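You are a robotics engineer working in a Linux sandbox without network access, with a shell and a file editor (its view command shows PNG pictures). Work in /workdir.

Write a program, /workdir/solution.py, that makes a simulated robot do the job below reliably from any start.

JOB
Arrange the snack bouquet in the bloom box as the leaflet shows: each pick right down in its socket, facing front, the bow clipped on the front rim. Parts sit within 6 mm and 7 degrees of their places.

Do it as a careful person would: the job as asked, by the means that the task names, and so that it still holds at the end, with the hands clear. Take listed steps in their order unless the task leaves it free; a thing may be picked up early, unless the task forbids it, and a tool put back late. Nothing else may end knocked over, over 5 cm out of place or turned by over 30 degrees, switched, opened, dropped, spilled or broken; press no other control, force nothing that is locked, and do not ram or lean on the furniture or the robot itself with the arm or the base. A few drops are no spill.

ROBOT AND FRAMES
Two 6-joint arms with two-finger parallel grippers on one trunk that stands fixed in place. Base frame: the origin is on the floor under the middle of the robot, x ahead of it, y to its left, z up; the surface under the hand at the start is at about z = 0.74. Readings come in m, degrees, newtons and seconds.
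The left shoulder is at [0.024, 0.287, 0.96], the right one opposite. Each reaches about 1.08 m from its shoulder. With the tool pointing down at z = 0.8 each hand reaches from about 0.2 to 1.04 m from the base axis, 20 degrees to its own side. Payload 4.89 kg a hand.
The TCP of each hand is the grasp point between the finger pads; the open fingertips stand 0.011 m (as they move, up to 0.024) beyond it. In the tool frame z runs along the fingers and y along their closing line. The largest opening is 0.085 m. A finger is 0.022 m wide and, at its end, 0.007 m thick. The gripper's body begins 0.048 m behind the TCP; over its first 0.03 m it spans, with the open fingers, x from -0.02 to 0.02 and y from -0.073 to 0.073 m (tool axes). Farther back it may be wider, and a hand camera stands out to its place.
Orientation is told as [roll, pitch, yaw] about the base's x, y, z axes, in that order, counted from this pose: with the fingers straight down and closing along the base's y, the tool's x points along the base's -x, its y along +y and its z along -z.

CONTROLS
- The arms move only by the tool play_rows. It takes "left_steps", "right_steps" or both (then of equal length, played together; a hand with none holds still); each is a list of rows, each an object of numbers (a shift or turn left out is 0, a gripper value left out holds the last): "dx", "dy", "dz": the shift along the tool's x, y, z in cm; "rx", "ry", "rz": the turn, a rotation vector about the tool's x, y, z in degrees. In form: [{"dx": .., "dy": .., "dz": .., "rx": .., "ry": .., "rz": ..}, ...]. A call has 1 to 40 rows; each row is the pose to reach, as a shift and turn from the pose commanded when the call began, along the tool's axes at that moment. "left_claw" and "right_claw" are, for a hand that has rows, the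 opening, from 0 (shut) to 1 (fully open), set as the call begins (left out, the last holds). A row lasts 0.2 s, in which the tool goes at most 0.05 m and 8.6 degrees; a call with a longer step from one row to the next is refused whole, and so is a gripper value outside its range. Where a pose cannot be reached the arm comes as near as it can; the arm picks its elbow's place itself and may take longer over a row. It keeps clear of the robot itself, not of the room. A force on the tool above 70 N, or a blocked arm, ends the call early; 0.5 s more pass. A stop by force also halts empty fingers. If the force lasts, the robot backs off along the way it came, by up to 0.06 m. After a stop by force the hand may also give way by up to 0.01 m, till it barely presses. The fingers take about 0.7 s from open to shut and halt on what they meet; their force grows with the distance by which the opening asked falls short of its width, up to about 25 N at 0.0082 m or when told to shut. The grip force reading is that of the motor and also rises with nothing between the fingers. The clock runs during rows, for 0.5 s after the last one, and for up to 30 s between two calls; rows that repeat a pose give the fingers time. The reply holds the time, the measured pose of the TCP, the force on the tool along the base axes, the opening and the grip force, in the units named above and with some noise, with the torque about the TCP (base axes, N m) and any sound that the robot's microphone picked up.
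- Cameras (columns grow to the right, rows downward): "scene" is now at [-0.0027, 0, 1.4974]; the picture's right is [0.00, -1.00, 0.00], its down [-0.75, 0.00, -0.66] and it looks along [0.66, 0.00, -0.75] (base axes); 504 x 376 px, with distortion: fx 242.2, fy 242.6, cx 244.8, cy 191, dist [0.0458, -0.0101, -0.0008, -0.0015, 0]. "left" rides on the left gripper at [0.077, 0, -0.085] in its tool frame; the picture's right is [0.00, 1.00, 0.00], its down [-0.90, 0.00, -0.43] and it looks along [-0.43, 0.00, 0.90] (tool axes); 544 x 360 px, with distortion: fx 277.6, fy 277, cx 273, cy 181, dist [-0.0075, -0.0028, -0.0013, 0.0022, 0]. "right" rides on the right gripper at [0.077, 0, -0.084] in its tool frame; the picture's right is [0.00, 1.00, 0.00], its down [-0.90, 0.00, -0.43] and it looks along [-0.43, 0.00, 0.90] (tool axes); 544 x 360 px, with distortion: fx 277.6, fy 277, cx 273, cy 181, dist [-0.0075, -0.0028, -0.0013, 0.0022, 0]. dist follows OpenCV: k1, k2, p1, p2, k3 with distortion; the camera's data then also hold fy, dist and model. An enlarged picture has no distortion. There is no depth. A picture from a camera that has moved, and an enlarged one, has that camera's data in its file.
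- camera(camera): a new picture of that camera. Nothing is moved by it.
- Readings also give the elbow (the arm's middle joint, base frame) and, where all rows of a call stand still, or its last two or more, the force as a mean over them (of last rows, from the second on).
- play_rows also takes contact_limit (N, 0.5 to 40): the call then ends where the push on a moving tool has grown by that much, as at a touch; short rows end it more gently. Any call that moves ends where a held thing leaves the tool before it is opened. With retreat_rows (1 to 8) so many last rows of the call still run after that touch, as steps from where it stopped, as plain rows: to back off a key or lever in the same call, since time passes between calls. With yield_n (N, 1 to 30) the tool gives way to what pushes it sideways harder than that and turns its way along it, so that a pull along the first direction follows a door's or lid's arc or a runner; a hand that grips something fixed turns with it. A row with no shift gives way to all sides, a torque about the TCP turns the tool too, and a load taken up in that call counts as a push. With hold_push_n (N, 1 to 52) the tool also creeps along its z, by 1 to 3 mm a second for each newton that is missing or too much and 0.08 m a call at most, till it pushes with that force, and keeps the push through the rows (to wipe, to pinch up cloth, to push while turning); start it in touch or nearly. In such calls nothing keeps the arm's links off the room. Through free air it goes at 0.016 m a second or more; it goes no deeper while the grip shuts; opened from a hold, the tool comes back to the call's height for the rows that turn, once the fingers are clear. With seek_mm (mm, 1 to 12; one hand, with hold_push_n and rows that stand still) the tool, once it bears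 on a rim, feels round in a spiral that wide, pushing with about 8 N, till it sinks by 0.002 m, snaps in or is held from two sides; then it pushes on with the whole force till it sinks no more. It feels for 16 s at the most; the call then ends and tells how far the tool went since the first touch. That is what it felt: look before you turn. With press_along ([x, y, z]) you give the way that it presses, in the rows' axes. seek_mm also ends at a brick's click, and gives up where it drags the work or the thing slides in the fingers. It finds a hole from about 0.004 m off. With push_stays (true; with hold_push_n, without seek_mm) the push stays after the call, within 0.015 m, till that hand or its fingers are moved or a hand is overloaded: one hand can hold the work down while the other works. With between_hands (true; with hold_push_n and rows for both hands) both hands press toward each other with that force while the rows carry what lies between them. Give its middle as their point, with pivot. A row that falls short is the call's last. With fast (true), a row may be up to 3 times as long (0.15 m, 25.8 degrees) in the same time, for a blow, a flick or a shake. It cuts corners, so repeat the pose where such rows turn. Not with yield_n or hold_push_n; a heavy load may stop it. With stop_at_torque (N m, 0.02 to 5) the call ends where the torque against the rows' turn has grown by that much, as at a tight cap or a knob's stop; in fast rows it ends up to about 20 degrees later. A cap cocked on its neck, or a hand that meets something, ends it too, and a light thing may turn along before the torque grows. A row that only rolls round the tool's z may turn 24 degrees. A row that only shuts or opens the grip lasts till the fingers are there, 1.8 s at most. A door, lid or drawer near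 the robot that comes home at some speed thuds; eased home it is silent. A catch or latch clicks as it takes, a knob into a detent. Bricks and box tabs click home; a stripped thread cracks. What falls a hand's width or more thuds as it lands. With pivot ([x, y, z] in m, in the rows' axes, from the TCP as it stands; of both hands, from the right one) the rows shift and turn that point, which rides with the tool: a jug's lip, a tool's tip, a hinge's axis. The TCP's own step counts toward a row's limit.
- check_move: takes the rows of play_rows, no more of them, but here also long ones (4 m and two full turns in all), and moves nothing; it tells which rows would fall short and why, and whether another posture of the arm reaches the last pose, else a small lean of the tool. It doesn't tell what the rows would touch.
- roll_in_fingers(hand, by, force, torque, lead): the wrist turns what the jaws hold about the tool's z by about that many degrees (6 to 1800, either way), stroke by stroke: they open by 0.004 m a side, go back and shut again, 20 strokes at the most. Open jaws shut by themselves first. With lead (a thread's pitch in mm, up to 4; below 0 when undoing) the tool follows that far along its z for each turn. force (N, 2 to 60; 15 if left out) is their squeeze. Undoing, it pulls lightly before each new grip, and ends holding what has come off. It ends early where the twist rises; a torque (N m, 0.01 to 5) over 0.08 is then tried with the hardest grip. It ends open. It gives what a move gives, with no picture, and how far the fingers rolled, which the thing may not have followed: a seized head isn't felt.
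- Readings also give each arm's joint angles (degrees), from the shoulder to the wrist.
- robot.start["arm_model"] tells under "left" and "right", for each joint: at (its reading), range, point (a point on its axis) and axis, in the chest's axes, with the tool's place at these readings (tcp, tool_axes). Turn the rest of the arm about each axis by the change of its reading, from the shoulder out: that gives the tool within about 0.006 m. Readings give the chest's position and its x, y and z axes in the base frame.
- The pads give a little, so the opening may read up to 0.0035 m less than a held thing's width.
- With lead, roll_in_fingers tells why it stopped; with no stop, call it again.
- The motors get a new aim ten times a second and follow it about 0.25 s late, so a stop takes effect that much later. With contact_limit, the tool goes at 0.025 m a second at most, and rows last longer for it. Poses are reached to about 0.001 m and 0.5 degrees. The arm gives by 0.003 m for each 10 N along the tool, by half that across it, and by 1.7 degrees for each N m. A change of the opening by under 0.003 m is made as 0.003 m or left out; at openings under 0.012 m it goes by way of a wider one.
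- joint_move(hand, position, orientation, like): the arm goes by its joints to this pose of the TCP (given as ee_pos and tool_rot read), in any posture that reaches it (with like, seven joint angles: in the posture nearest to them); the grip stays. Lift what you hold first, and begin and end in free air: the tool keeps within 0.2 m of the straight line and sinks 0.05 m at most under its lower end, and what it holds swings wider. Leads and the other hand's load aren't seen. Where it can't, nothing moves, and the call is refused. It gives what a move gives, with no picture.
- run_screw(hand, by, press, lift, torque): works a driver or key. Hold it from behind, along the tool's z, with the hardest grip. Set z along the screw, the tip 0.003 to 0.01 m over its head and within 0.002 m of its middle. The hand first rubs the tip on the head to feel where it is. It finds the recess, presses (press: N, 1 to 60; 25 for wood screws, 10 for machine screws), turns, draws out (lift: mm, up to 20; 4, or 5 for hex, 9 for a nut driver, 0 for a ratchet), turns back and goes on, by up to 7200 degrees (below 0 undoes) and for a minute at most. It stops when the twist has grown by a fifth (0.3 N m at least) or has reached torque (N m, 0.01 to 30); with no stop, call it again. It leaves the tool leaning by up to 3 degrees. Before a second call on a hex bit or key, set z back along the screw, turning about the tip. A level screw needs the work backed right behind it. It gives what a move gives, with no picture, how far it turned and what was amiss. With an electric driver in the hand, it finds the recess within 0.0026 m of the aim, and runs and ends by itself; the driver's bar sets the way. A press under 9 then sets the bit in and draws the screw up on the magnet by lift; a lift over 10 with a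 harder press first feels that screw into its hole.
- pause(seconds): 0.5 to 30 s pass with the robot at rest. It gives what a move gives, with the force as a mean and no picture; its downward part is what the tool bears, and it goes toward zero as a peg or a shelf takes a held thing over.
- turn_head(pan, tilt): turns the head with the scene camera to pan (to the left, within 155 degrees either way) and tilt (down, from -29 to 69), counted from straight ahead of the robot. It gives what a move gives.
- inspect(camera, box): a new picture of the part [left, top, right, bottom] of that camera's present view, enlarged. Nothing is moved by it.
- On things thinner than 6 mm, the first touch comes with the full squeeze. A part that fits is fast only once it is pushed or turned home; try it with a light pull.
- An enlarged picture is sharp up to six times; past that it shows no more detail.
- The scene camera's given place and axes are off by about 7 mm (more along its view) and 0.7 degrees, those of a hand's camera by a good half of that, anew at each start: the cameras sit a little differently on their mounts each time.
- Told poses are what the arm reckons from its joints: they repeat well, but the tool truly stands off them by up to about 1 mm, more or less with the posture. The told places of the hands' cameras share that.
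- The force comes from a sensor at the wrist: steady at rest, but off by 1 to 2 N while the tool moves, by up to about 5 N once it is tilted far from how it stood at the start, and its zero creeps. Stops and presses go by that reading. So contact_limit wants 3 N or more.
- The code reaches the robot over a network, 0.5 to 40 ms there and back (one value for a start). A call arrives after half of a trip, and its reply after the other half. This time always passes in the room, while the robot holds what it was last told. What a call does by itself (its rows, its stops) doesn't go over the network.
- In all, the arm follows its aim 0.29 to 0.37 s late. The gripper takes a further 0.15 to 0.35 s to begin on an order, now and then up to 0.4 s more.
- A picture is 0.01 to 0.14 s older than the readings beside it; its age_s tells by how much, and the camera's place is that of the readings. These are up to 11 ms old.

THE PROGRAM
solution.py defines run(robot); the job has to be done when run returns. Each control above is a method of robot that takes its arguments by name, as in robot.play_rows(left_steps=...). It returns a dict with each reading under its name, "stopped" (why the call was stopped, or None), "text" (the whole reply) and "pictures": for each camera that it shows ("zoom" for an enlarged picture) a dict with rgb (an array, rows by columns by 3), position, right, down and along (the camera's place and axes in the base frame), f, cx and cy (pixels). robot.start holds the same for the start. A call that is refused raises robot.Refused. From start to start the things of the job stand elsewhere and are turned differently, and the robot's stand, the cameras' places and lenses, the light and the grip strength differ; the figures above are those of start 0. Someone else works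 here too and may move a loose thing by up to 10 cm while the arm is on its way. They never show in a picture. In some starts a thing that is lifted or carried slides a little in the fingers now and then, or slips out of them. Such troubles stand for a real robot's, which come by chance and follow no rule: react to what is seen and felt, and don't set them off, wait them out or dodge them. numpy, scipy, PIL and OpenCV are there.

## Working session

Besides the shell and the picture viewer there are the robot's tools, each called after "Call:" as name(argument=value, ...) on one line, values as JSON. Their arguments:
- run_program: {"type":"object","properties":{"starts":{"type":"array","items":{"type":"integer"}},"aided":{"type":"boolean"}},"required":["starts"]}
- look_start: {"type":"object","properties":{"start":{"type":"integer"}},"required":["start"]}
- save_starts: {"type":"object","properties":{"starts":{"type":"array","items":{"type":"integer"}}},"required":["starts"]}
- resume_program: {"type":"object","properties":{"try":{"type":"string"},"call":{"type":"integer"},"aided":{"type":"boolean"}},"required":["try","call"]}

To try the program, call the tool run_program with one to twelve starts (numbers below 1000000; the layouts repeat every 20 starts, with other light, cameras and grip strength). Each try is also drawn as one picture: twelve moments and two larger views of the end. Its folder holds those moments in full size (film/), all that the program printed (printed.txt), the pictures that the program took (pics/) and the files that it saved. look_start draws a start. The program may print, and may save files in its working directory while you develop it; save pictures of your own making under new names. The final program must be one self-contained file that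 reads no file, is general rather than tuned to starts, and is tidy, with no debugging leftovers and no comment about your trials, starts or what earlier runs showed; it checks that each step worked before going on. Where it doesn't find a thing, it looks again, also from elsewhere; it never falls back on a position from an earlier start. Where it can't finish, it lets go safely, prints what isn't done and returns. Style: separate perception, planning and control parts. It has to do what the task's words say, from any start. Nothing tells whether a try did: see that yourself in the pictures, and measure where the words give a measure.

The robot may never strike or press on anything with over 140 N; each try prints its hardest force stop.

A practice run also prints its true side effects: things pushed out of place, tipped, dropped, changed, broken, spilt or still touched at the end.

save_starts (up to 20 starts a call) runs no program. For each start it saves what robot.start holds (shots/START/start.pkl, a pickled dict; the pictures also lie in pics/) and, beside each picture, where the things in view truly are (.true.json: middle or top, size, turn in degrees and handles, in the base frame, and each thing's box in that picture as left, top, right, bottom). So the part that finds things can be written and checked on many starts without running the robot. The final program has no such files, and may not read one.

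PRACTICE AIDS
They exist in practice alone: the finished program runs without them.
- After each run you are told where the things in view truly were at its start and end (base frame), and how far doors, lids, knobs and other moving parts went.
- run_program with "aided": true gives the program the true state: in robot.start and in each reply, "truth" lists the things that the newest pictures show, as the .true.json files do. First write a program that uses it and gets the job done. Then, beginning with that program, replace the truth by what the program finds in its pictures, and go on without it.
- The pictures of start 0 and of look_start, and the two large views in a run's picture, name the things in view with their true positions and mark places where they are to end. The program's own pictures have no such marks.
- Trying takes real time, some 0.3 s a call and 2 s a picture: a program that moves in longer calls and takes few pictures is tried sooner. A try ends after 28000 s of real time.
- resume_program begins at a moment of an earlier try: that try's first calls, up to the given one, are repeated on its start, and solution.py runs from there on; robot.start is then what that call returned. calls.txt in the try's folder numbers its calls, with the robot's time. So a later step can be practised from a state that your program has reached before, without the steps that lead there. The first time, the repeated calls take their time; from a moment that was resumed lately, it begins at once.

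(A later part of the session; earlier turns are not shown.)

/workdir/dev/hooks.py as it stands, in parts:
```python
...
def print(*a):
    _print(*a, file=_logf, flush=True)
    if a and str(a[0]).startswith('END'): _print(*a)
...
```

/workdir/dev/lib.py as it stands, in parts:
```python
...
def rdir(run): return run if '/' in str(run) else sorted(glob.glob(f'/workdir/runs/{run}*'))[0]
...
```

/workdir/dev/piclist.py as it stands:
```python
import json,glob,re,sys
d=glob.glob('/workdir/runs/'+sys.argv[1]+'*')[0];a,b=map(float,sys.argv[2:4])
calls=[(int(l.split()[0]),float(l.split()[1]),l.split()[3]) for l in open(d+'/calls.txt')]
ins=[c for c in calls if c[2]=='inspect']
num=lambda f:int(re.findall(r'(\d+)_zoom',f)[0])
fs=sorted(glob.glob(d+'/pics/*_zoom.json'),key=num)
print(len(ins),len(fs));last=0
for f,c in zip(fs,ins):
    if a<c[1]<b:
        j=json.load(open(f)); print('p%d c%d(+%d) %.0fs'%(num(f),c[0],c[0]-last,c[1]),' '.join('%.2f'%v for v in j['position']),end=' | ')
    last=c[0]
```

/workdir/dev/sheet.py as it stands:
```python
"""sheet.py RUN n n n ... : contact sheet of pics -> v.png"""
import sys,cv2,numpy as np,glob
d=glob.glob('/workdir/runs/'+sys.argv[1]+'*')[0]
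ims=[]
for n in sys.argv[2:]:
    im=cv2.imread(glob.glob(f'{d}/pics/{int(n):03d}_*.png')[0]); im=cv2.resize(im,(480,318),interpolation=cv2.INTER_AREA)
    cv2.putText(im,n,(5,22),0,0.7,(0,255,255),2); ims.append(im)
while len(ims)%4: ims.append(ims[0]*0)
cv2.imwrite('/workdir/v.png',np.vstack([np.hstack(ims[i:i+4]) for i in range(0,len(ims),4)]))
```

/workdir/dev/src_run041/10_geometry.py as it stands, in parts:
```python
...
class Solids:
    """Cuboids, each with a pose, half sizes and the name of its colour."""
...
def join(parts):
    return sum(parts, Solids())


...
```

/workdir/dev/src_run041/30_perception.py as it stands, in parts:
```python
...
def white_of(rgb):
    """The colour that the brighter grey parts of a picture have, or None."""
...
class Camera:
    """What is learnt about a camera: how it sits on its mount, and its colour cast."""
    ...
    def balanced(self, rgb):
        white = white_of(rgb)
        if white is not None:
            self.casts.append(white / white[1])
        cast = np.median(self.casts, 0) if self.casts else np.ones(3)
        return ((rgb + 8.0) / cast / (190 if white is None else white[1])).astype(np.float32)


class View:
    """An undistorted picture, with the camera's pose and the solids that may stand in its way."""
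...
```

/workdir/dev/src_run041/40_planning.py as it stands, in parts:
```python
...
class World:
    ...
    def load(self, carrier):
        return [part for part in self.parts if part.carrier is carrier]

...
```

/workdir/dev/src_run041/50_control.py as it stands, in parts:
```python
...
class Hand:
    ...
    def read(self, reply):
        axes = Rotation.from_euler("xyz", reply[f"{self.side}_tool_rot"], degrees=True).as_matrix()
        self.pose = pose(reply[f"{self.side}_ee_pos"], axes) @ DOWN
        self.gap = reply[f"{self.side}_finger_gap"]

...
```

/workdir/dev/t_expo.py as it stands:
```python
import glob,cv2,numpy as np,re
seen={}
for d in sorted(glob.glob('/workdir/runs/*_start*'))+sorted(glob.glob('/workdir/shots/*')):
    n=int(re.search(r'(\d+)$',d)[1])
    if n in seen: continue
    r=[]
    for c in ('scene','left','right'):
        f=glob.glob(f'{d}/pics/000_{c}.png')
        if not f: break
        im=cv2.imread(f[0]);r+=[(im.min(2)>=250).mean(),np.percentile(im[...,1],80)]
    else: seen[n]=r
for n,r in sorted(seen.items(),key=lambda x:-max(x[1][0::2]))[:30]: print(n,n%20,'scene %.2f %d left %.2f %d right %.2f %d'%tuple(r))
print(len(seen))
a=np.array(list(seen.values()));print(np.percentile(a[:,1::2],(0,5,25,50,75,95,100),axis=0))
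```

Call:
save_starts(starts=[1060,1061,1062,1063,1064,1065,1066,1067,1068,1069,1070,1071,1072,1073,1074,1075,1076,1077,1078,1079])

```text
shots/1060: start.pkl, pics/000_scene.true.json, pics/000_right.true.json, pics/000_left.true.json
shots/1061: start.pkl, pics/000_scene.true.json, pics/000_right.true.json, pics/000_left.true.json
shots/1062: start.pkl, pics/000_scene.true.json, pics/000_right.true.json, pics/000_left.true.json
shots/1063: start.pkl, pics/000_scene.true.json, pics/000_right.true.json, pics/000_left.true.json
shots/1064: start.pkl, pics/000_scene.true.json, pics/000_right.true.json, pics/000_left.true.json
shots/1065: start.pkl, pics/000_scene.true.json, pics/000_right.true.json, pics/000_left.true.json
shots/1066: start.pkl, pics/000_scene.true.json, pics/000_right.true.json, pics/000_left.true.json
shots/1067: start.pkl, pics/000_scene.true.json, pics/000_right.true.json, pics/000_left.true.json
shots/1068: start.pkl, pics/000_scene.true.json, pics/000_right.true.json, pics/000_left.true.json
shots/1069: start.pkl, pics/000_scene.true.json, pics/000_right.true.json, pics/000_left.true.json
shots/1070: start.pkl, pics/000_scene.true.json, pics/000_right.true.json, pics/000_left.true.json
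shots/1071: start.pkl, pics/000_scene.true.json, pics/000_right.true.json, pics/000_left.true.json
shots/1072: start.pkl, pics/000_scene.true.json, pics/000_right.true.json, pics/000_left.true.json
shots/1073: start.pkl, pics/000_scene.true.json, pics/000_right.true.json, pics/000_left.true.json
shots/1074: start.pkl, pics/000_scene.true.json, pics/000_right.true.json, pics/000_left.true.json
shots/1075: start.pkl, pics/000_scene.true.json, pics/000_right.true.json, pics/000_left.true.json
shots/1076: start.pkl, pics/000_scene.true.json, pics/000_right.true.json, pics/000_left.true.json
shots/1077: start.pkl, pics/000_scene.true.json, pics/000_right.true.json, pics/000_left.true.json
shots/1078: start.pkl, pics/000_scene.true.json, pics/000_right.true.json, pics/000_left.true.json
shots/1079: start.pkl, pics/000_scene.true.json, pics/000_right.true.json, pics/000_left.true.json
```

Call:
save_starts(starts=[1080,1081,1082,1083,1084,1085,1086,1087,1088,1089,1090,1091,1092,1093,1094,1095,1096,1097,1098,1099])

```text
shots/1080: start.pkl, pics/000_scene.true.json, pics/000_right.true.json, pics/000_left.true.json
shots/1081: start.pkl, pics/000_scene.true.json, pics/000_right.true.json, pics/000_left.true.json
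shots/1082: start.pkl, pics/000_scene.true.json, pics/000_right.true.json, pics/000_left.true.json
shots/1083: start.pkl, pics/000_scene.true.json, pics/000_right.true.json, pics/000_left.true.json
shots/1084: start.pkl, pics/000_scene.true.json, pics/000_right.true.json, pics/000_left.true.json
shots/1085: start.pkl, pics/000_scene.true.json, pics/000_right.true.json, pics/000_left.true.json
shots/1086: start.pkl, pics/000_scene.true.json, pics/000_right.true.json, pics/000_left.true.json
shots/1087: start.pkl, pics/000_scene.true.json, pics/000_right.true.json, pics/000_left.true.json
shots/1088: start.pkl, pics/000_scene.true.json, pics/000_right.true.json, pics/000_left.true.json
shots/1089: start.pkl, pics/000_scene.true.json, pics/000_right.true.json, pics/000_left.true.json
shots/1090: start.pkl, pics/000_scene.true.json, pics/000_right.true.json, pics/000_left.true.json
shots/1091: start.pkl, pics/000_scene.true.json, pics/000_right.true.json, pics/000_left.true.json
shots/1092: start.pkl, pics/000_scene.true.json, pics/000_right.true.json, pics/000_left.true.json
shots/1093: start.pkl, pics/000_scene.true.json, pics/000_right.true.json, pics/000_left.true.json
shots/1094: start.pkl, pics/000_scene.true.json, pics/000_right.true.json, pics/000_left.true.json
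shots/1095: start.pkl, pics/000_scene.true.json, pics/000_right.true.json, pics/000_left.true.json
shots/1096: start.pkl, pics/000_scene.true.json, pics/000_right.true.json, pics/000_left.true.json
shots/1097: start.pkl, pics/000_scene.true.json, pics/000_right.true.json, pics/000_left.true.json
shots/1098: start.pkl, pics/000_scene.true.json, pics/000_right.true.json, pics/000_left.true.json
shots/1099: start.pkl, pics/000_scene.true.json, pics/000_right.true.json, pics/000_left.true.json
```

```bash
cd /workdir && python3 dev/t_expo.py | (head -10; tail -8); cat build.sh; ls dev/main*; cat dev/main_try.py | head -120
```

```text
133 13 scene 0.00 191 left 0.00 203 right 0.55 255
1016 16 scene 0.00 188 left 0.15 248 right 0.00 191
1030 10 scene 0.14 231 left 0.03 205 right 0.00 199
1027 7 scene 0.02 217 left 0.11 252 right 0.00 190
1096 16 scene 0.10 231 left 0.00 181 right 0.00 187
97 17 scene 0.03 218 left 0.08 208 right 0.00 177
1001 1 scene 0.07 219 left 0.00 169 right 0.00 208
83 3 scene 0.06 212 left 0.00 203 right 0.00 207
1047 7 scene 0.06 212 left 0.00 196 right 0.00 201
91 11 scene 0.06 210 left 0.00 197 right 0.00 202
#!/bin/bash
# build.sh [dev main file]: without argument the final program
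cd /workdir
if [ -z "$1" ]; then cat src/*.py > solution.py; else cat src/*.py dev/hooks.py dev/$1.py > solution.py; fi
python3 dev/names.py; python3 -c "import ast;ast.parse(open('solution.py').read())"; wc -l solution.py
dev/main_bow.py
dev/main_check.py
dev/main_loose.py
dev/main_moved.py
dev/main_over.py
dev/main_stress.py
dev/main_survey.py
dev/main_try.py
def run(robot):
    t0 = time.process_time()
    try: _run(Spy(robot))
    except Exception: traceback.print_exc(file=_logf); _print('CRASH')
    _dump()
    print('END', [k.name for st in LEAFLET for k, _ in JOB.empty_seats(st)], 'cpu %.0f' % (time.process_time() - t0))
```

View /workdir/runs/041_start142/film.png

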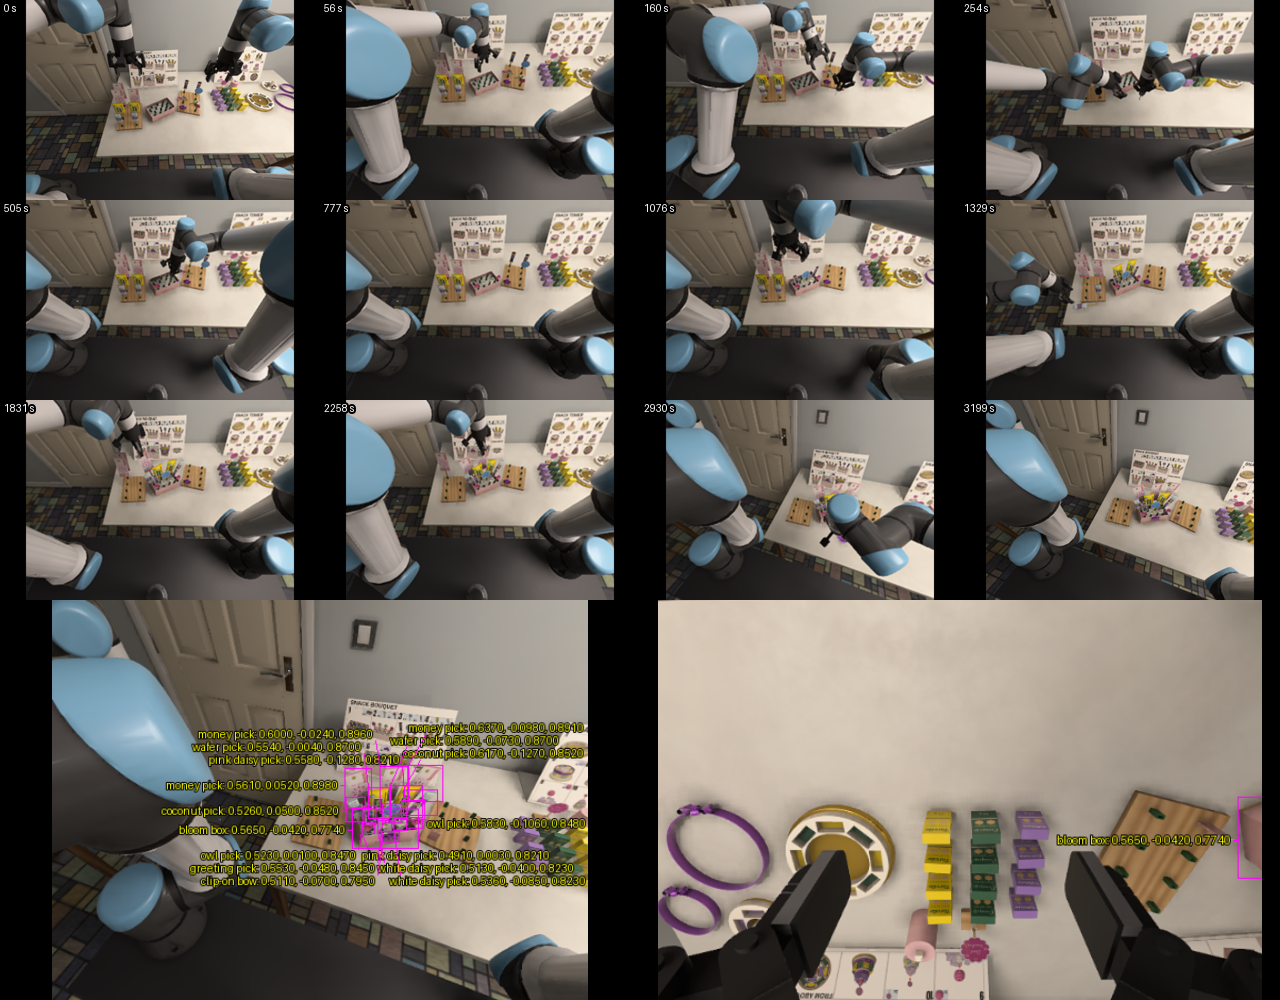

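```bash
cd /workdir && python3 dev/piclist.py 041_start142 1400 3200 | sed 's/ | /|/g' | cut -c1-9000
```

```text
313 313
p657 c598(+9) 1419s 0.34 -0.37 0.96|p659 c600(+2) 1423s 0.61 -0.26 0.96|p661 c602(+2) 1424s 0.36 -0.16 1.05|p665 c606(+4) 1436s 0.50 0.08 1.24|p669 c610(+4) 1443s 0.50 0.08 1.07|p681 c622(+12) 1475s 0.35 0.37 0.93|p684 c624(+2) 1480s 0.31 0.09 0.94|p686 c626(+2) 1483s 0.42 0.08 0.93|p689 c629(+3) 1491s 0.40 0.16 0.90|p695 c635(+6) 1508s 0.35 0.36 0.93|p697 c637(+2) 1514s 0.31 0.10 0.93|p699 c639(+2) 1516s 0.42 0.08 0.93|p702 c642(+3) 1528s 0.37 0.31 0.90|p708 c648(+6) 1542s 0.35 0.37 0.93|p710 c650(+2) 1547s 0.31 0.09 0.93|p712 c652(+2) 1550s 0.42 0.08 0.93|p716 c655(+3) 1562s 0.36 0.35 0.88|p721 c660(+5) 1574s 0.36 0.35 0.88|p726 c665(+5) 1590s 0.56 -0.35 0.96|p729 c668(+3) 1595s 0.63 -0.19 1.02|p731 c670(+2) 1596s 0.41 -0.19 1.01|p749 c687(+17) 1650s 0.60 -0.21 0.94|p755 c693(+6) 1661s 0.47 0.02 0.96|p757 c695(+2) 1662s 0.40 -0.22 1.06|p763 c701(+6) 1676s 0.62 -0.22 1.22|p767 c705(+4) 1684s 0.66 -0.22 1.06|p779 c717(+12) 1712s 0.74 -0.21 1.18|p781 c719(+2) 1714s 0.63 -0.27 1.19|p783 c721(+2) 1720s 0.40 0.13 1.18|p785 c723(+2) 1723s 0.67 0.13 1.12|p790 c727(+4) 1736s 0.56 0.19 1.13|p799 c736(+9) 1763s 0.41 -0.45 0.98|p801 c738(+2) 1766s 0.60 -0.26 0.96|p803 c740(+2) 1767s 0.46 -0.18 1.12|p807 c744(+4) 1780s 0.49 0.17 1.28|p809 c746(+2) 1784s 0.49 0.17 1.11|p822 c759(+13) 1811s 0.35 -0.40 0.96|p824 c761(+2) 1814s 0.55 -0.35 0.96|p826 c763(+2) 1815s 0.47 -0.21 1.13|p830 c767(+4) 1828s 0.49 0.18 1.28|p833 c769(+2) 1831s 0.49 0.18 1.12|p846 c782(+13) 1861s 0.41 -0.38 0.98|p848 c784(+2) 1864s 0.63 -0.20 0.98|p850 c786(+2) 1865s 0.47 -0.11 1.13|p855 c791(+5) 1879s 0.49 0.18 1.28|p857 c793(+2) 1882s 0.49 0.18 1.12|p871 c807(+14) 1915s 0.55 0.30 1.12|p881 c816(+9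) 1942s 0.41 -0.44 0.98|p883 c818(+2) 1946s 0.60 -0.26 0.96|p885 c820(+2) 1947s 0.47 -0.17 1.11|p891 c826(+6) 1969s 0.61 -0.20 1.05|p893 c828(+2) 1974s 0.33 -0.16 1.05|p895 c830(+2) 1978s 0.48 -0.02 1.05|p897 c832(+2) 1988s 0.52 -0.27 1.00|p899 c834(+2) 1993s 0.38 -0.02 1.00|p901 c836(+2) 1995s 0.43 0.09 1.09|p903 c838(+2) 2005s 0.68 -0.23 1.09|p906 c841(+3) 2012s 0.34 -0.12 1.00|p909 c844(+3) 2018s 0.54 0.09 1.09|p915 c849(+5) 2035s 0.46 -0.21 0.93|p922 c856(+7) 2060s 0.62 -0.26 0.99|p926 c860(+4) 2068s 0.35 -0.21 1.02|p928 c862(+2) 2069s 0.43 -0.36 0.93|p942 c876(+14) 2106s 0.35 -0.40 0.96|p945 c879(+3) 2111s 0.58 -0.31 0.96|p947 c881(+2) 2112s 0.48 -0.16 1.10|p951 c885(+4) 2125s 0.51 0.09 1.34|p954 c888(+3) 2130s 0.55 0.05 1.13|p968 c901(+13) 2160s 0.41 -0.44 0.98|p970 c903(+2) 2163s 0.60 -0.26 0.96|p972 c905(+2) 2164s 0.48 -0.16 1.10|p976 c909(+4) 2176s 0.51 0.09 1.33|p979 c912(+3) 2182s 0.55 0.05 1.13|p997 c930(+18) 2222s 0.36 -0.40 0.96|p1000 c933(+3) 2228s 0.58 -0.31 0.96|p1002 c935(+2) 2229s 0.48 -0.16 1.10|p1006 c939(+4) 2241s 0.51 0.10 1.32|p1009 c942(+3) 2246s 0.55 0.06 1.12|p1023 c955(+13) 2277s 0.61 0.33 1.10|p1032 c964(+9) 2304s 0.44 -0.44 0.98|p1034 c966(+2) 2308s 0.63 -0.26 0.96|p1036 c968(+2) 2309s 0.52 -0.16 1.09|p1039 c971(+3) 2319s 0.50 0.00 1.34|p1043 c975(+4) 2330s 0.62 -0.08 1.13|p1061 c993(+18) 2375s 0.77 -0.08 1.14|p1064 c995(+2) 2378s 0.65 -0.26 1.20|p1066 c997(+2) 2384s 0.49 0.14 1.14|p1068 c999(+2) 2386s 0.58 0.16 1.13|p1075 c1006(+7) 2410s 0.47 -0.19 0.85|p1076 c1007(+1) 2410s 0.47 -0.19 0.85|p1085 c1016(+9) 2433s 0.30 -0.29 0.99|p1087 c1018(+2) 2436s 0.49 -0.40 0.95|p1089 c1020(+2) 2438s 0.37 -0.09 0.82|p1093 c1024(+4) 2445s 0.30 -0.29 0.99|p1095 c1026(+2) 2448s 0.49 -0.40 0.95|p1097 c1028(+2) 2450s 0.37 -0.08 0.83|p1110 c1041(+13) 2489s 0.59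 -0.26 1.05|p1112 c1043(+2) 2494s 0.31 -0.23 1.05|p1114 c1045(+2) 2498s 0.45 -0.08 1.05|p1117 c1047(+2) 2507s 0.48 -0.36 0.94|p1119 c1049(+2) 2510s 0.31 -0.35 0.99|p1121 c1051(+2) 2515s 0.40 -0.07 0.94|p1123 c1053(+2) 2523s 0.48 -0.36 0.94|p1125 c1055(+2) 2526s 0.34 -0.32 0.94|p1127 c1057(+2) 2531s 0.40 -0.07 0.94|p1136 c1066(+9) 2565s 0.64 -0.06 1.04|p1139 c1069(+3) 2570s 0.39 0.02 1.02|p1141 c1071(+2) 2571s 0.51 -0.29 0.93|p1148 c1078(+7) 2588s 0.37 -0.14 0.88|p1150 c1080(+2) 2590s 0.37 -0.14 0.84|p1169 c1099(+19) 2632s 0.49 -0.22 1.13|p1183 c1112(+13) 2672s 0.60 -0.22 1.13|p1185 c1114(+2) 2676s 0.37 -0.07 1.05|p1188 c1117(+3) 2681s 0.51 0.11 1.13|p1192 c1121(+4) 2694s 0.44 -0.19 0.94|p1194 c1123(+2) 2696s 0.33 -0.18 0.94|p1196 c1125(+2) 2702s 0.35 0.13 0.98|p1198 c1127(+2) 2710s 0.44 -0.19 0.94|p1200 c1129(+2) 2713s 0.33 -0.18 0.94|p1202 c1131(+2) 2718s 0.35 0.13 0.98|p1212 c1141(+10) 2751s -0.00 -0.01 1.50|p1214 c1143(+2) 2756s 0.58 -0.15 1.19|p1216 c1145(+2) 2759s 0.47 -0.13 1.19|p1218 c1147(+2) 2764s 0.52 0.06 1.19|p1221 c1150(+3) 2771s -0.01 -0.03 1.50|p1223 c1152(+2) 2775s 0.66 -0.39 1.17|p1225 c1154(+2) 2778s 0.56 -0.36 1.17|p1228 c1156(+2) 2783s 0.61 -0.18 1.17|p1231 c1159(+3) 2788s -0.01 0.03 1.50|p1234 c1162(+3) 2796s 0.60 0.22 1.17|p1236 c1164(+2) 2802s 0.41 0.11 1.17|p1238 c1166(+2) 2805s 0.48 0.06 1.17|p1241 c1169(+3) 2814s 0.44 -0.19 0.94|p1243 c1171(+2) 2817s 0.33 -0.18 0.94|p1245 c1173(+2) 2822s 0.35 0.13 0.98|p1260 c1188(+15) 2875s 0.44 -0.20 0.94|p1262 c1190(+2) 2878s 0.33 -0.18 0.94|p1264 c1192(+2) 2883s 0.35 0.12 0.98|p1266 c1194(+2) 2892s 0.56 -0.21 1.03|p1268 c1196(+2) 2895s 0.44 -0.20 0.94|p1270 c1198(+2) 2897s 0.33 -0.18 0.94|p1272 c1200(+2) 2902s 0.30 0.05 0.94|p1274 c1202(+2) 2904s 0.35 0.12 0.98|p1276 c1204(+2) 2906s 0.46 0.16 1.03|p1279 c1207(+3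) 2920s 0.53 -0.20 0.94|p1281 c1209(+2) 2922s 0.44 -0.27 0.94|p1283 c1211(+2) 2925s 0.33 -0.25 0.94|p1287 c1214(+3) 2930s 0.21 -0.01 1.04|p1289 c1216(+2) 2933s 0.37 0.02 0.94|p1291 c1218(+2) 2935s 0.45 0.05 0.99|p1293 c1220(+2) 2947s 0.51 -0.24 0.94|p1295 c1222(+2) 2949s 0.44 -0.28 0.94|p1297 c1224(+2) 2951s 0.36 -0.28 0.94|p1299 c1226(+2) 2955s 0.30 -0.03 0.94|p1301 c1228(+2) 2957s 0.36 0.01 0.94|p1303 c1230(+2) 2960s 0.44 0.01 0.94|p1316 c1243(+13) 2996s 0.56 -0.19 1.05|p1318 c1245(+2) 3002s 0.27 -0.15 1.05|p1320 c1247(+2) 3005s 0.42 -0.01 1.05|p1322 c1249(+2) 3014s 0.43 -0.32 0.94|p1324 c1251(+2) 3016s 0.35 -0.32 0.94|p1326 c1253(+2) 3022s 0.35 -0.04 0.94|p1328 c1255(+2) 3030s 0.42 -0.32 0.94|p1330 c1257(+2) 3032s 0.35 -0.32 0.94|p1332 c1259(+2) 3038s 0.35 -0.03 0.94|p1344 c1271(+12) 3079s 0.27 -0.08 0.98|p1346 c1273(+2) 3082s 0.44 0.06 0.93|p1348 c1275(+2) 3083s 0.37 -0.29 0.82|p1354 c1280(+5) 3095s 0.38 -0.14 0.88|p1356 c1282(+2) 3096s 0.38 -0.14 0.85|p1377 c1303(+21) 3141s 0.34 -0.06 1.13|p1392 c1318(+15) 3183s 0.67 -0.26 1.15|p1394 c1320(+2) 3185s 0.55 -0.29 1.15|p1396 c1322(+2) 3190s 0.37 0.12 1.15|p1398 c1324(+2) 3192s 0.48 0.18 1.15|
```

```bash
cd /workdir && cat > dev/calls.py <<'E'
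import sys,glob
d=glob.glob('/workdir/runs/'+sys.argv[1]+'*')[0]
L=[l.split() for l in open(d+'/calls.txt')]
for a,b in zip(sys.argv[2::2],sys.argv[3::2]):
    print(a,':',' '.join('%s%.1f'%({'play_rows':'r','pause':'P','inspect':'I','turn_head':'H'}[L[k][3]],float(L[k][1])-float(L[k-1][1])) for k in range(int(a)-1,int(b))))
E
python3 dev/calls.py 041_start142 746 759 769 782 793 807 888 901 912 930 942 955 975 993 1080 1099 1099 1112 1131 1141 1173 1188; python3 dev/sheet.py 041_start142 799 801 809 833 857 871 951 954 979 1009 1066 1068
```

```text
746 : I0.0 r2.3 r1.0 r1.0 P2.0 r2.2 r1.4 r2.2 r1.4 r3.2 r2.6 r4.6 r3.8 I0.0
769 : I0.0 r2.3 r1.0 r1.0 P2.0 r5.0 r2.4 r2.2 r1.4 r2.9 r2.6 r3.0 r4.2 I0.0
793 : I0.0 r2.4 r1.0 r0.9 P2.0 r5.5 P2.0 r1.9 r2.3 r5.2 r2.3 r3.2 r2.2 r2.0 I0.0
888 : I0.0 r2.3 r1.0 r1.0 P2.0 r3.9 r2.2 r2.2 r1.4 r3.4 r2.4 r3.8 r4.2 I0.0
912 : I0.0 r2.4 r1.0 r1.0 P2.0 r5.3 P2.1 r2.1 P2.0 r1.0 P2.0 r3.4 r2.2 r1.4 r3.4 r3.0 r2.8 r3.8 I0.0
942 : I0.0 r2.4 r1.0 r1.0 P2.0 r5.6 P2.0 r4.9 r1.8 r3.3 r2.3 r1.6 r2.4 I0.0
975 : I0.0 r2.4 r1.0 r1.0 P2.0 r5.3 P2.1 r4.2 r2.5 r1.8 r3.4 r1.6 r3.8 r2.2 r2.2 r2.0 r2.2 r6.0 I0.0
1080 : I0.0 r3.2 r1.0 r1.0 P2.0 r4.0 P2.0 r1.0 P2.0 r1.8 r3.1 r2.5 r1.9 r2.0 r3.0 r2.0 r2.6 r3.8 r3.6 I0.0
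1099 : I0.0 r3.4 r1.6 r2.6 r8.5 r1.8 r3.2 r1.8 r2.2 r3.0 r4.6 r2.0 r4.5 I0.0
1131 : I0.0 r9.0 r2.8 r2.8 r2.6 r6.3 r2.3 r2.8 r2.9 H1.2 I0.0
1173 : I0.0 r9.2 r2.2 r3.1 r2.4 r3.2 r2.2 r6.3 r7.2 r2.4 r2.1 r2.8 r2.8 r2.3 r4.7 I0.0
```

View /workdir/v.png

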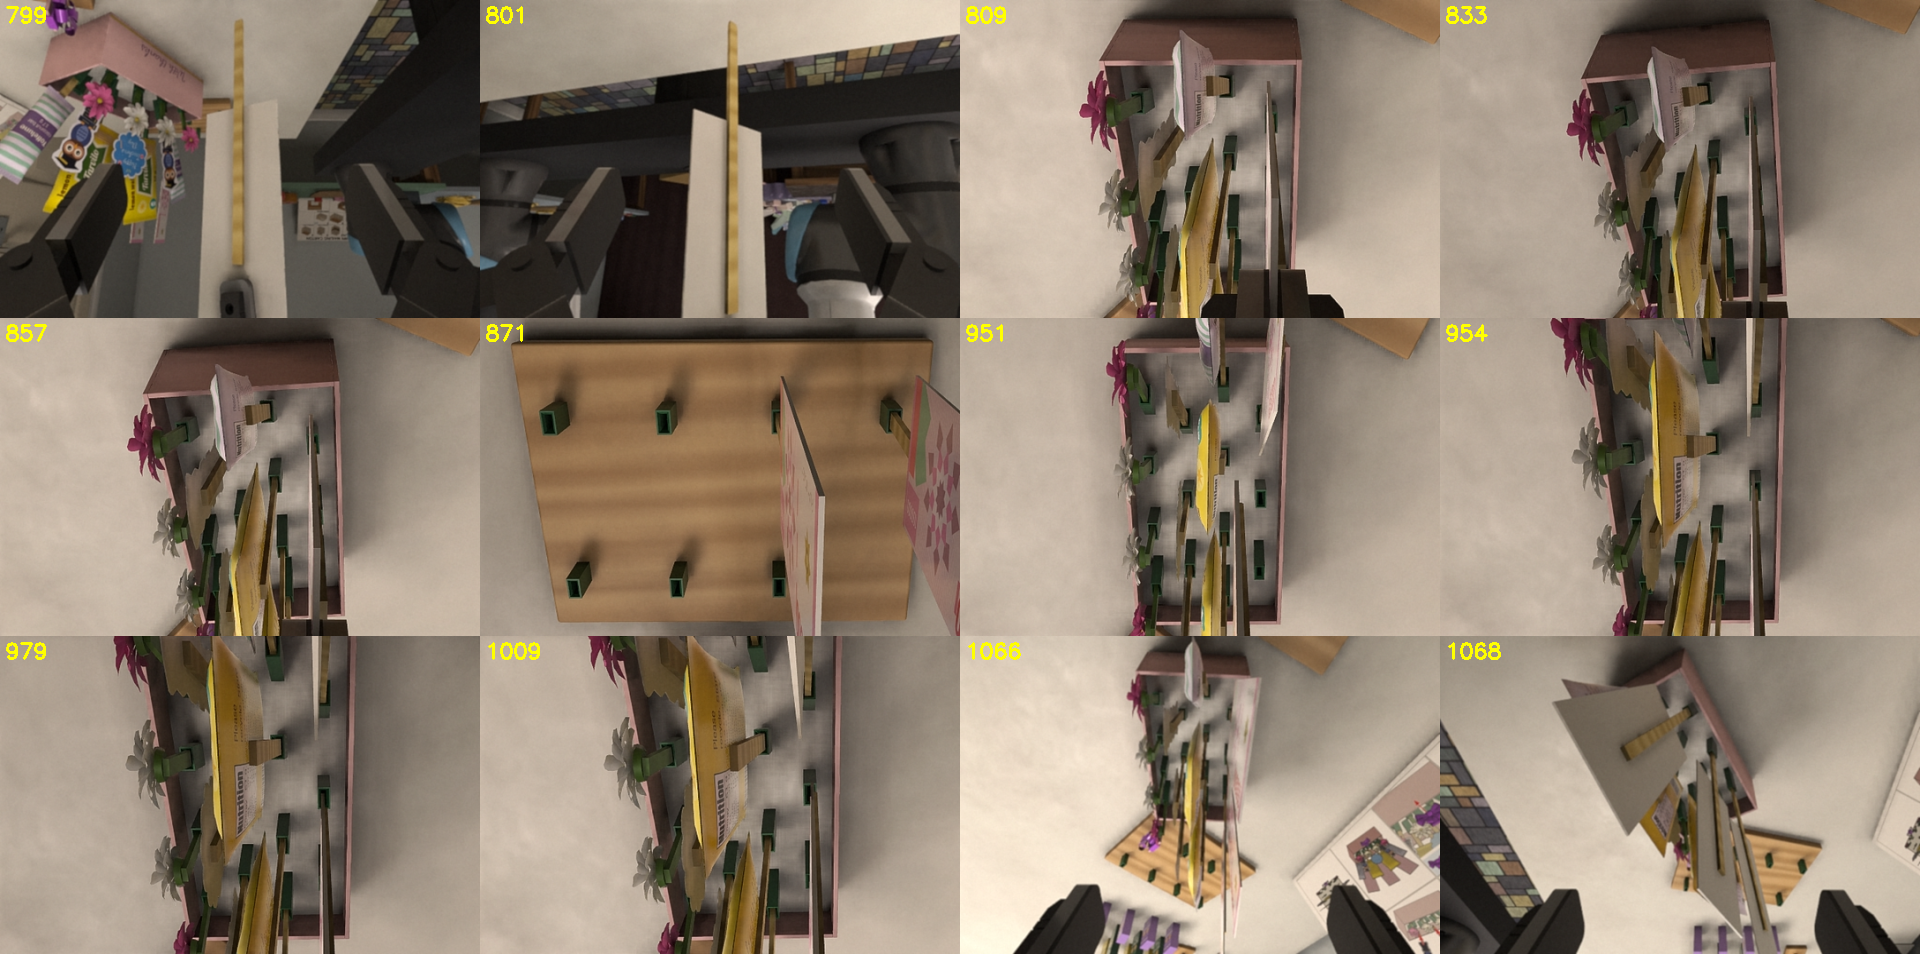

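```bash
cd /workdir && cat dev/mk_setins.py; cat dev/t_side.py; grep -n -A22 "push_in\|set_in" runs/035_start119/log.txt | sed -n 200,235p | cut -c1-200
```

```text
exec(open('/workdir/dev/lib.py').read())
rows=[]
for r in sorted(sum((glob.glob('/workdir/runs/%s_*'%a) for a in ('028','031','035')),[])):
    L=open(r+'/log.txt').read().split('\n')
    idx=[i for i,l in enumerate(L) if re.search(r' set_in [lr]',l) and 'bow' not in l and 'EXC' not in l]
    for a in idx:
        b=next(j for j in range(a+1,len(L)) if re.search(r'^Trouble|c\d+ +(fill|audit|hunt|lay_down|finish)',L[j]));seg=L[a:b]
        g=[j for j,x in enumerate(seg) if 'gauge moved' in x]
        if not g: continue
        gv=int(re.search(r'v\d+-(\d+)',seg[g[0]-1])[1])
        fits=[int(re.search(r'fit v(\d+)',x)[1]) for x in seg[g[0]:] if ' fit v' in x]
        F=[np.array(re.search(r'\[(.*)\]',x)[1].split(),float) for x in seg if ' force ' in x]
        out='ok' if not L[b].startswith('Trouble') else 'miss' if 'go into' in L[b] else 'slid' if 'slid' in L[b] else 'other'
        if out=='other' or len(fits)<2: continue
        rows.append(dict(r=r,gv=gv,n=fits[-1],F=F,out=out,touch=[x for x in seg if 'touch' in x],kind=re.search(r'set_in \w+ (.*)',L[a])[1].strip()))
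pickle.dump(rows,open('/workdir/dev/setins.pk','wb'));print(len(rows))
exec(open('/workdir/dev/lib.py').read())
rows=pickle.load(open('/workdir/dev/setins.pk','rb'));A=[]
for w in rows:
    if len(w['F'])<2: continue
    d=pickle.load(open('%s/v%03d.pk'%(w['r'],w['n']),'rb'));W=world_of(d['world'],d['hands']);h=[h for h in W.hands if W.load(h)][0];p=W.load(h)[0]
    F=(np.array(w['F'][1:])-w['F'][0])@p.pose[:3,:3]
    if len(F)==1: A.append((F[0,2],np.hypot(*F[0,:2]),w['out'],w['kind'],w['r'][14:],w['n']))
    else: print('B',w['out'],w['kind'][:7],w['r'][14:],w['n'],'half %.1f push %.1f pull %.1f side %.1f %.1f  net %.1f'%(F[0,2],F[1,2],-F[2,2],np.hypot(*F[1,:2]),np.hypot(*F[2,:2]),F[1,2]-F[2,2]-.5*(np.hypot(*F[1,:2])+np.hypot(*F[2,:2]))))
print(len(A))
for a in sorted(A,key=lambda a:a[0]-.6*a[1])[:25]: print('A ax %.1f side %.1f'%a[:2],*a[2:])
print(np.percentile([a[1] for a in A],(50,75,90,97,100)),np.percentile([a[0] for a in A],(0,10,50,90,100)))
229-  981 c399     fit v90-92 -> Fit([441.69  37.07 800.32] -149.5 sh 0.96 n 192) 
230-  981 c399     fit v90-92 -> Fit([441.69  37.04 800.37] -149.9 sh 0.96 n 192) 
231-  981 c399     fit v90-92 -> Fit([441.75  37.11 799.98] -149.9 sh 0.96 n 192) 
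232-  981 c399     fit v90-92 -> Fit([441.67  37.03 800.48] -150.0 sh 0.95 n 192) 
233-  981 c399     fit v90-92 -> Fit([441.76  37.11 800.04] -150.0 sh 0.97 n 192) 
234-  981 c399     fit v90-92 -> Fit([441.62  36.95 800.83] -150.0 sh 0.94 n 191) 
235-  981 c399     fit v90-92 -> Fit([441.91  37.22 799.46] -150.0 sh 0.92 n 193) 
236-  981 c399     fit v90-92 -> Fit([440.6   36.56 805.24] -149.9 sh 0.86 n 186) 
237-  981 c399     find_held v90-92 coconut -> <[442.  37. 800.] -150> 
238-  981 c399    gauge moved [-0.42 -0.69  0.44] [-0.42  0.15 -0.22] gap 13.899999999999999
239-  991 c402    fit v93-93 -> Fit([559.42 147.75 740.  ] 150.0 sh 0.86 n 267) 
240-  997 c405    fit v94-94 -> Fit([559.32 147.95 740.  ] 150.0 sh 0.59 n 176) 
241- 1004 c409    force [-0.3 -0.7 -0.1]
242- 1011 c411    force [-0.2 -2.   4.5]
243- 1016 c412    touch, left [ 1.21 -0.02  9.7 ] F [-0.9, -1.3, 1.3] gap 0.0139
244- 1021 c414  fill coconut
245- 1021 c414   take left coconut
246- 1030 c418    fit v95-95 -> Fit([611.19 367.63 740.  ] -92.7 sh 0.89 n 203) 
247- 1042 c422    closed left 0.0 25.3 [0.0, -0.2, 0.8]
248- 1049 c426    fit v96-96 -> Fit([611.19 367.63 740.  ] -92.7 sh 0.87 n 189) 
249- 1049 c426    lose coconut
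--
277: 1194 c481   set_in right coconut
278- 1200 c482    gauge right coconut
279- 1217 c492     fit v111-113 -> Fit([368.9   36.29 798.7 ] -58.9 sh 0.94 n 173) 
280- 1217 c492     fit v111-113 -> Fit([368.93  36.33 798.73] -59.9 sh 0.94 n 173) 
281- 1217 c492     fit v111-113 -> Fit([368.84  36.36 798.22] -59.9 sh 0.95 n 174) 
282- 1217 c492     fit v111-113 -> Fit([368.94  36.36 798.67] -59.9 sh 0.94 n 173) 
283- 1217 c492     fit v111-113 -> Fit([368.81  36.44 797.93] -59.9 sh 0.96 n 180) 
284- 1217 c492     fit v111-113 -> Fit([368.92  36.36 800.26] -60.1 sh 0.92 n 173) 
285- 1217 c492     fit v111-113 -> Fit([368.77  36.39 789.05] -59.8 sh 0.66 n 208) 
286- 1217 c492     fit v111-113 -> Fit([369.23  35.82 802.64] -59.9 sh 0.86 n 168) 
287- 1217 c492     find_held v111-113 coconut -> <[369.  36. 798.] -60> 
288- 1217 c492    gauge moved [-0.71  0.74 -1.16] [-0.3   0.57  0.03] gap 10.7
289- 1232 c498    fit v114-114 -> Fit([559.87 147.7  740.  ] 150.1 sh 0.80 n 347) 
290- 1240 c502    fit v115-115 -> Fit([559.86 147.65 740.  ] 150.1 sh 0.71 n 174) 
```

```bash
cd /workdir && cat dev/hooks.py | cut -c1-260; cat dev/ed.py
```

```text
# ---------------- development hooks (not part of the final program) ----------------
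import pickle, time, traceback, zlib
np.set_printoptions(precision=2, suppress=True, linewidth=170)
LOG = {'n': 0, 'truth': None, 'depth': 0, 't': 0, 'views': [], 'moves': []}
def _yaw(T): return np.degrees(np.arctan2(T[1, 0], T[0, 0]))
_logf = open('log.txt', 'w'); _print = print
def print(*a):
    _print(*a, file=_logf, flush=True)
    if a and str(a[0]).startswith('END'): _print(*a)
def _p(*a): print('%5.0f c%d' % (LOG['t'], LOG.get('calls', 0)), ' ' * LOG['depth'], *a)
class Spy:
    def __init__(s, r): s.r = r; s.start = r.start; LOG['truth'] = r.start.get('truth'); s.calls = 0
    def __getattr__(s, name):
        f = getattr(s.r, name)
        if name == 'Refused': return f
        def g(**k):
            o = f(**k); s.calls += 1; LOG['calls'] = s.calls; LOG['t'] = o.get('time', LOG['t']); LOG['last'] = o
            if o.get('truth'): LOG['truth'] = o['truth']
            if o.get('stopped') and 'as much as was' not in o['stopped']: _p('STOP', o['stopped'][:250])
            for key in o:
                if 'sound' in key or 'heard' in key: _p('SOUND', o[key])
            return o
        return g
_view_init = View.__init__
def _vi(s, picture, camera, known, slack=0.4 * MM):
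    _view_init(s, picture, camera, known, slack); LOG['n'] += 1; s.id = LOG['n']
    d = {k: v for k, v in picture.items() if k != 'rgb'}; d['png'] = cv2.imencode('.png', picture['rgb'])[1].tobytes()
    pickle.dump(dict(pic=d, cam=camera.name, mount=camera.mount, casts=list(camera.casts), known=(known.poses.astype('f4'), known.halves.astype('f4'), known.colours), slack=slack, truth=LOG['truth'], t=LOG['t'],
                     hands={h.side: (h.pose, h.gap) for h in JOB.hands}, world=_world()), open('v%03d.pk' % s.id, 'wb'))
View.__init__ = _vi
def _name(c): return None if c is None else c.side if isinstance(c, Hand) else c.model.name
def _world():
    W = JOB.world
    return dict(things=[(t.model.name, t.local, _name(t.carrier), t.home, t.pinched) for t in [W.box] + W.racks + W.parts if t], bare=W.bare, missing=[(p.model.name, p.pose[:3, 3]) for p in W.missing])
def _short(x):
    if isinstance(x, (Thing,)): return x.model.name
    if isinstance(x, Model): return x.name
    if isinstance(x, Hand): return x.side
    if isinstance(x, list) and x and isinstance(x[0], View): return 'v%d-%d' % (x[0].id, x[-1].id)
    if isinstance(x, Fit): return 'Fit(%s %.1f sh %.2f n %d%s)' % (x.pose[:3, 3] * 1000, _yaw(x.pose), x.share, x.visible, ' mount %s' % (untwist(x.mount) * 1000) if abs(untwist(x.mount)).max() > 0 else '')
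    if isinstance(x, np.ndarray) and x.shape == (4, 4): return '<%s %.0f>' % ((x[:3, 3] * 1000).round(0), _yaw(x))
    if isinstance(x, (float, np.floating)): return '%.3f' % x
    if isinstance(x, bool): return str(x)
    if isinstance(x, tuple): return '(' + ' '.join(filter(None, map(_short, x))) + ')'
    return ''
def _wrap(f, nest):
    def g(*a, **k):
        head = f.__name__ + ' ' + ' '.join(filter(None, (_short(x) for x in a if not isinstance(x, (np.ndarray, float, tuple)))))
        if nest: _p(head); LOG['depth'] += 1
        t = time.process_time()
        try: r = f(*a, **k)
        except Exception as e:
            _p('EXC in', f.__name__, type(e).__name__, str(e)[:150])
            if not isinstance(e, Trouble) and not hasattr(e, 'seen'): e.seen = 1; traceback.print_exc(file=_logf)
            raise
        finally: LOG['depth'] -= nest
        if not nest: _p(head, '->', _short(r), '[%.0fs]' % (time.process_time() - t) if time.process_time() - t > 3 else '')
        return r
    g.__name__ = f.__name__
    return g
for _n in 'fit find_stand find_on_post find_on_rim find_bow find_loose find_standing find_held plan_rescue plan_drag plan_press presence'.split(): globals()[_n] = _wrap(globals()[_n], 0)
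for _n in [n for n, f in vars(Job).items() if callable(f) and n not in ('__init__', 'move', 'rest', 'open_to', 'arms', 'nearest_hand', 'look_round', 'overview', 'locate', 'map_clutter', 'watch', 'grasp', 'search_for', 'spot', 'count', 'held', 'empty_seats', 'f
_job_init = Job.__init__
def _ji(s, robot):
    global JOB
    JOB = s; _job_init(s, robot)
Job.__init__ = _ji
_route = Mover.route
def _r(s, a, b, slope, *more):
    t = time.process_time(); r = _route(s, a, b, slope, *more); t = time.process_time() - t
    if r is None or t > 2 or len(r) > 4: _p('route', None if r is None else len(r), slope, '%.1fs' % t, s.room(np.nan_to_num(s.arm.joints(np.array([a, b]))), .03) * 1000)
    return r
Mover.route = _r
def _dump():
    c = JOB.world.clutter; pickle.dump(dict(world=_world(), clutter=(c.poses, c.halves), mounts={h.side: h.eye.mount for h in JOB.hands}), open('end.pk', 'wb'))
_feel = Hand.feel
def _f(s, tool, step, force=TOUCH):
    r = _feel(s, tool, step, force)
    if r: _p('touch, left', untwist(inv(s.pose) @ tool)[:3] * 1000, 'F', LOG['last'][s.side + '_contact_force'], 'gap', s.gap)
    return r
Hand.feel = _f
_fingers = Hand.fingers
def _fi(s, gap):
    _fingers(s, gap)
    if gap == 0: _p('closed', s.side, s.gap * 1000, LOG['last'][s.side + '_finger_force'], LOG['last'][s.side + '_contact_force'])
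Hand.fingers = _fi
_gauge = Job.gauge
def _g(s, hand, part):
    before = part.local; _gauge(s, hand, part); d = untwist(inv(before) @ part.local)
    _p('gauge moved', d[:3] * 1000, np.degrees(d[3:]), 'gap', hand.gap * 1000)
Job.gauge = _g
_force = Hand.force
def _fo(s):
    r = _force(s); _p('force', r); return r
Hand.force = _fo
_survey = Job.survey
def _s(s): _survey(s); _dump()
Job.survey = _s
_run = run
G,M,P,L,C=['/workdir/src/%s.py'%n for n in('10_geometry','20_models','30_perception','40_planning','50_control')]
H='/workdir/dev/hooks.py'
def sub(f,a,b):
    s=open(f).read();assert s.count(a)==1,(f,s.count(a),a);open(f,'w').write(s.replace(a,b))
def swap(f,start,end,new):
    s=open(f).read();a=s.index(start);b=s.index(end,a+1) if end else len(s);open(f,'w').write(s[:a]+new+s[b:])
```

```bash
cd /workdir && cat > dev/t_glare.py <<'E'
exec(open('/workdir/dev/lib.py').read())
import json
def pic(r,n):
    f=glob.glob(rdir(r)+'/pics/%03d_zoom.json'%n)[0];p=json.load(open(f));p['rgb']=cv2.imread(f[:-4]+'png')[:,:,::-1].copy();return p
r='041_start133'
cam=Camera();cam.balanced(cv2.imread(rdir(r)+'/pics/000_right.png')[:,:,::-1].copy())
for n in (10,12,14,50,52,54,57,59,61,64,66,69):
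    p=pic(r,n);print(n,white_of(p['rgb']),end='; ');cam.balanced(p['rgb'])
print(cam.casts)
p=pic(r,64);v=View(p,cam,Solids());print(p['rgb'].shape)
s=544/480
for name,(x,y) in dict(wood=(230,130),wood2=(200,200),wood3=(280,140),stem=(235,55),petal=(195,15),box=(360,160),boxrim=(420,150),sock=(240,210),blue=(140,225),bow=(285,112),table=(350,50)).items():
    x,y=int(x*s),int(y*s);print(name,p['rgb'][y,x],'%.0f %.2f'%(v.hue[y,x]%360,v.saturation[y,x]))
p=pic(r,69);v=View(p,cam,Solids())
for name,(x,y) in dict(stick=(305,165),stick2=(342,104),stick3=(240,50),box=(70,120),rim=(58,120)).items():
    x,y=int(x*s),int(y*s);print(name,p['rgb'][y,x],'%.0f %.2f'%(v.hue[y,x]%360,v.saturation[y,x]))
E
python3 dev/t_glare.py
```

```text
10 [234. 217. 203.]; 12 [237. 222. 207.]; 14 [239. 222. 208.]; 50 [225. 207. 189.]; 52 [226. 208. 193.]; 54 [230. 210. 193.]; 57 [230.  210.5 194. ]; 59 [227. 209. 193.]; 61 [229. 211. 192.]; 64 [225. 203. 197.]; 66 None; 69 [226. 210. 191.]; [array([1.07, 1.  , 0.93]), array([1.08, 1.  , 0.94]), array([1.07, 1.  , 0.93]), array([1.08, 1.  , 0.94]), array([1.09, 1.  , 0.91]), array([1.09, 1.  , 0.93]), array([1.1 , 1.  , 0.92]), array([1.09, 1.  , 0.92]), array([1.09, 1.  , 0.92]), array([1.09, 1.  , 0.91]), array([1.11, 1.  , 0.97]), array([1.08, 1.  , 0.91])]
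(358, 544, 3)
wood [252 250 175] 254 0.26
wood2 [254 252 174] 254 0.29
wood3 [255 246 174] 261 0.27
stem [210 242 139] 244 0.49
petal [255 194 241] 56 0.31
box [219 161 148] 359 0.19
boxrim [249 191 175] 1 0.17
sock [64 78 27] 248 0.67
blue [159 164 205] 114 0.30
bow [218 149 140] 356 0.27
table [255 255 255] 137 0.11
stick [255 230 141] 275 0.38
stick2 [165 131  74] 283 0.35
stick3 [252 241 155] 261 0.32
box [255 239 218] 190 0.02
rim [249 252 239] 159 0.09
```

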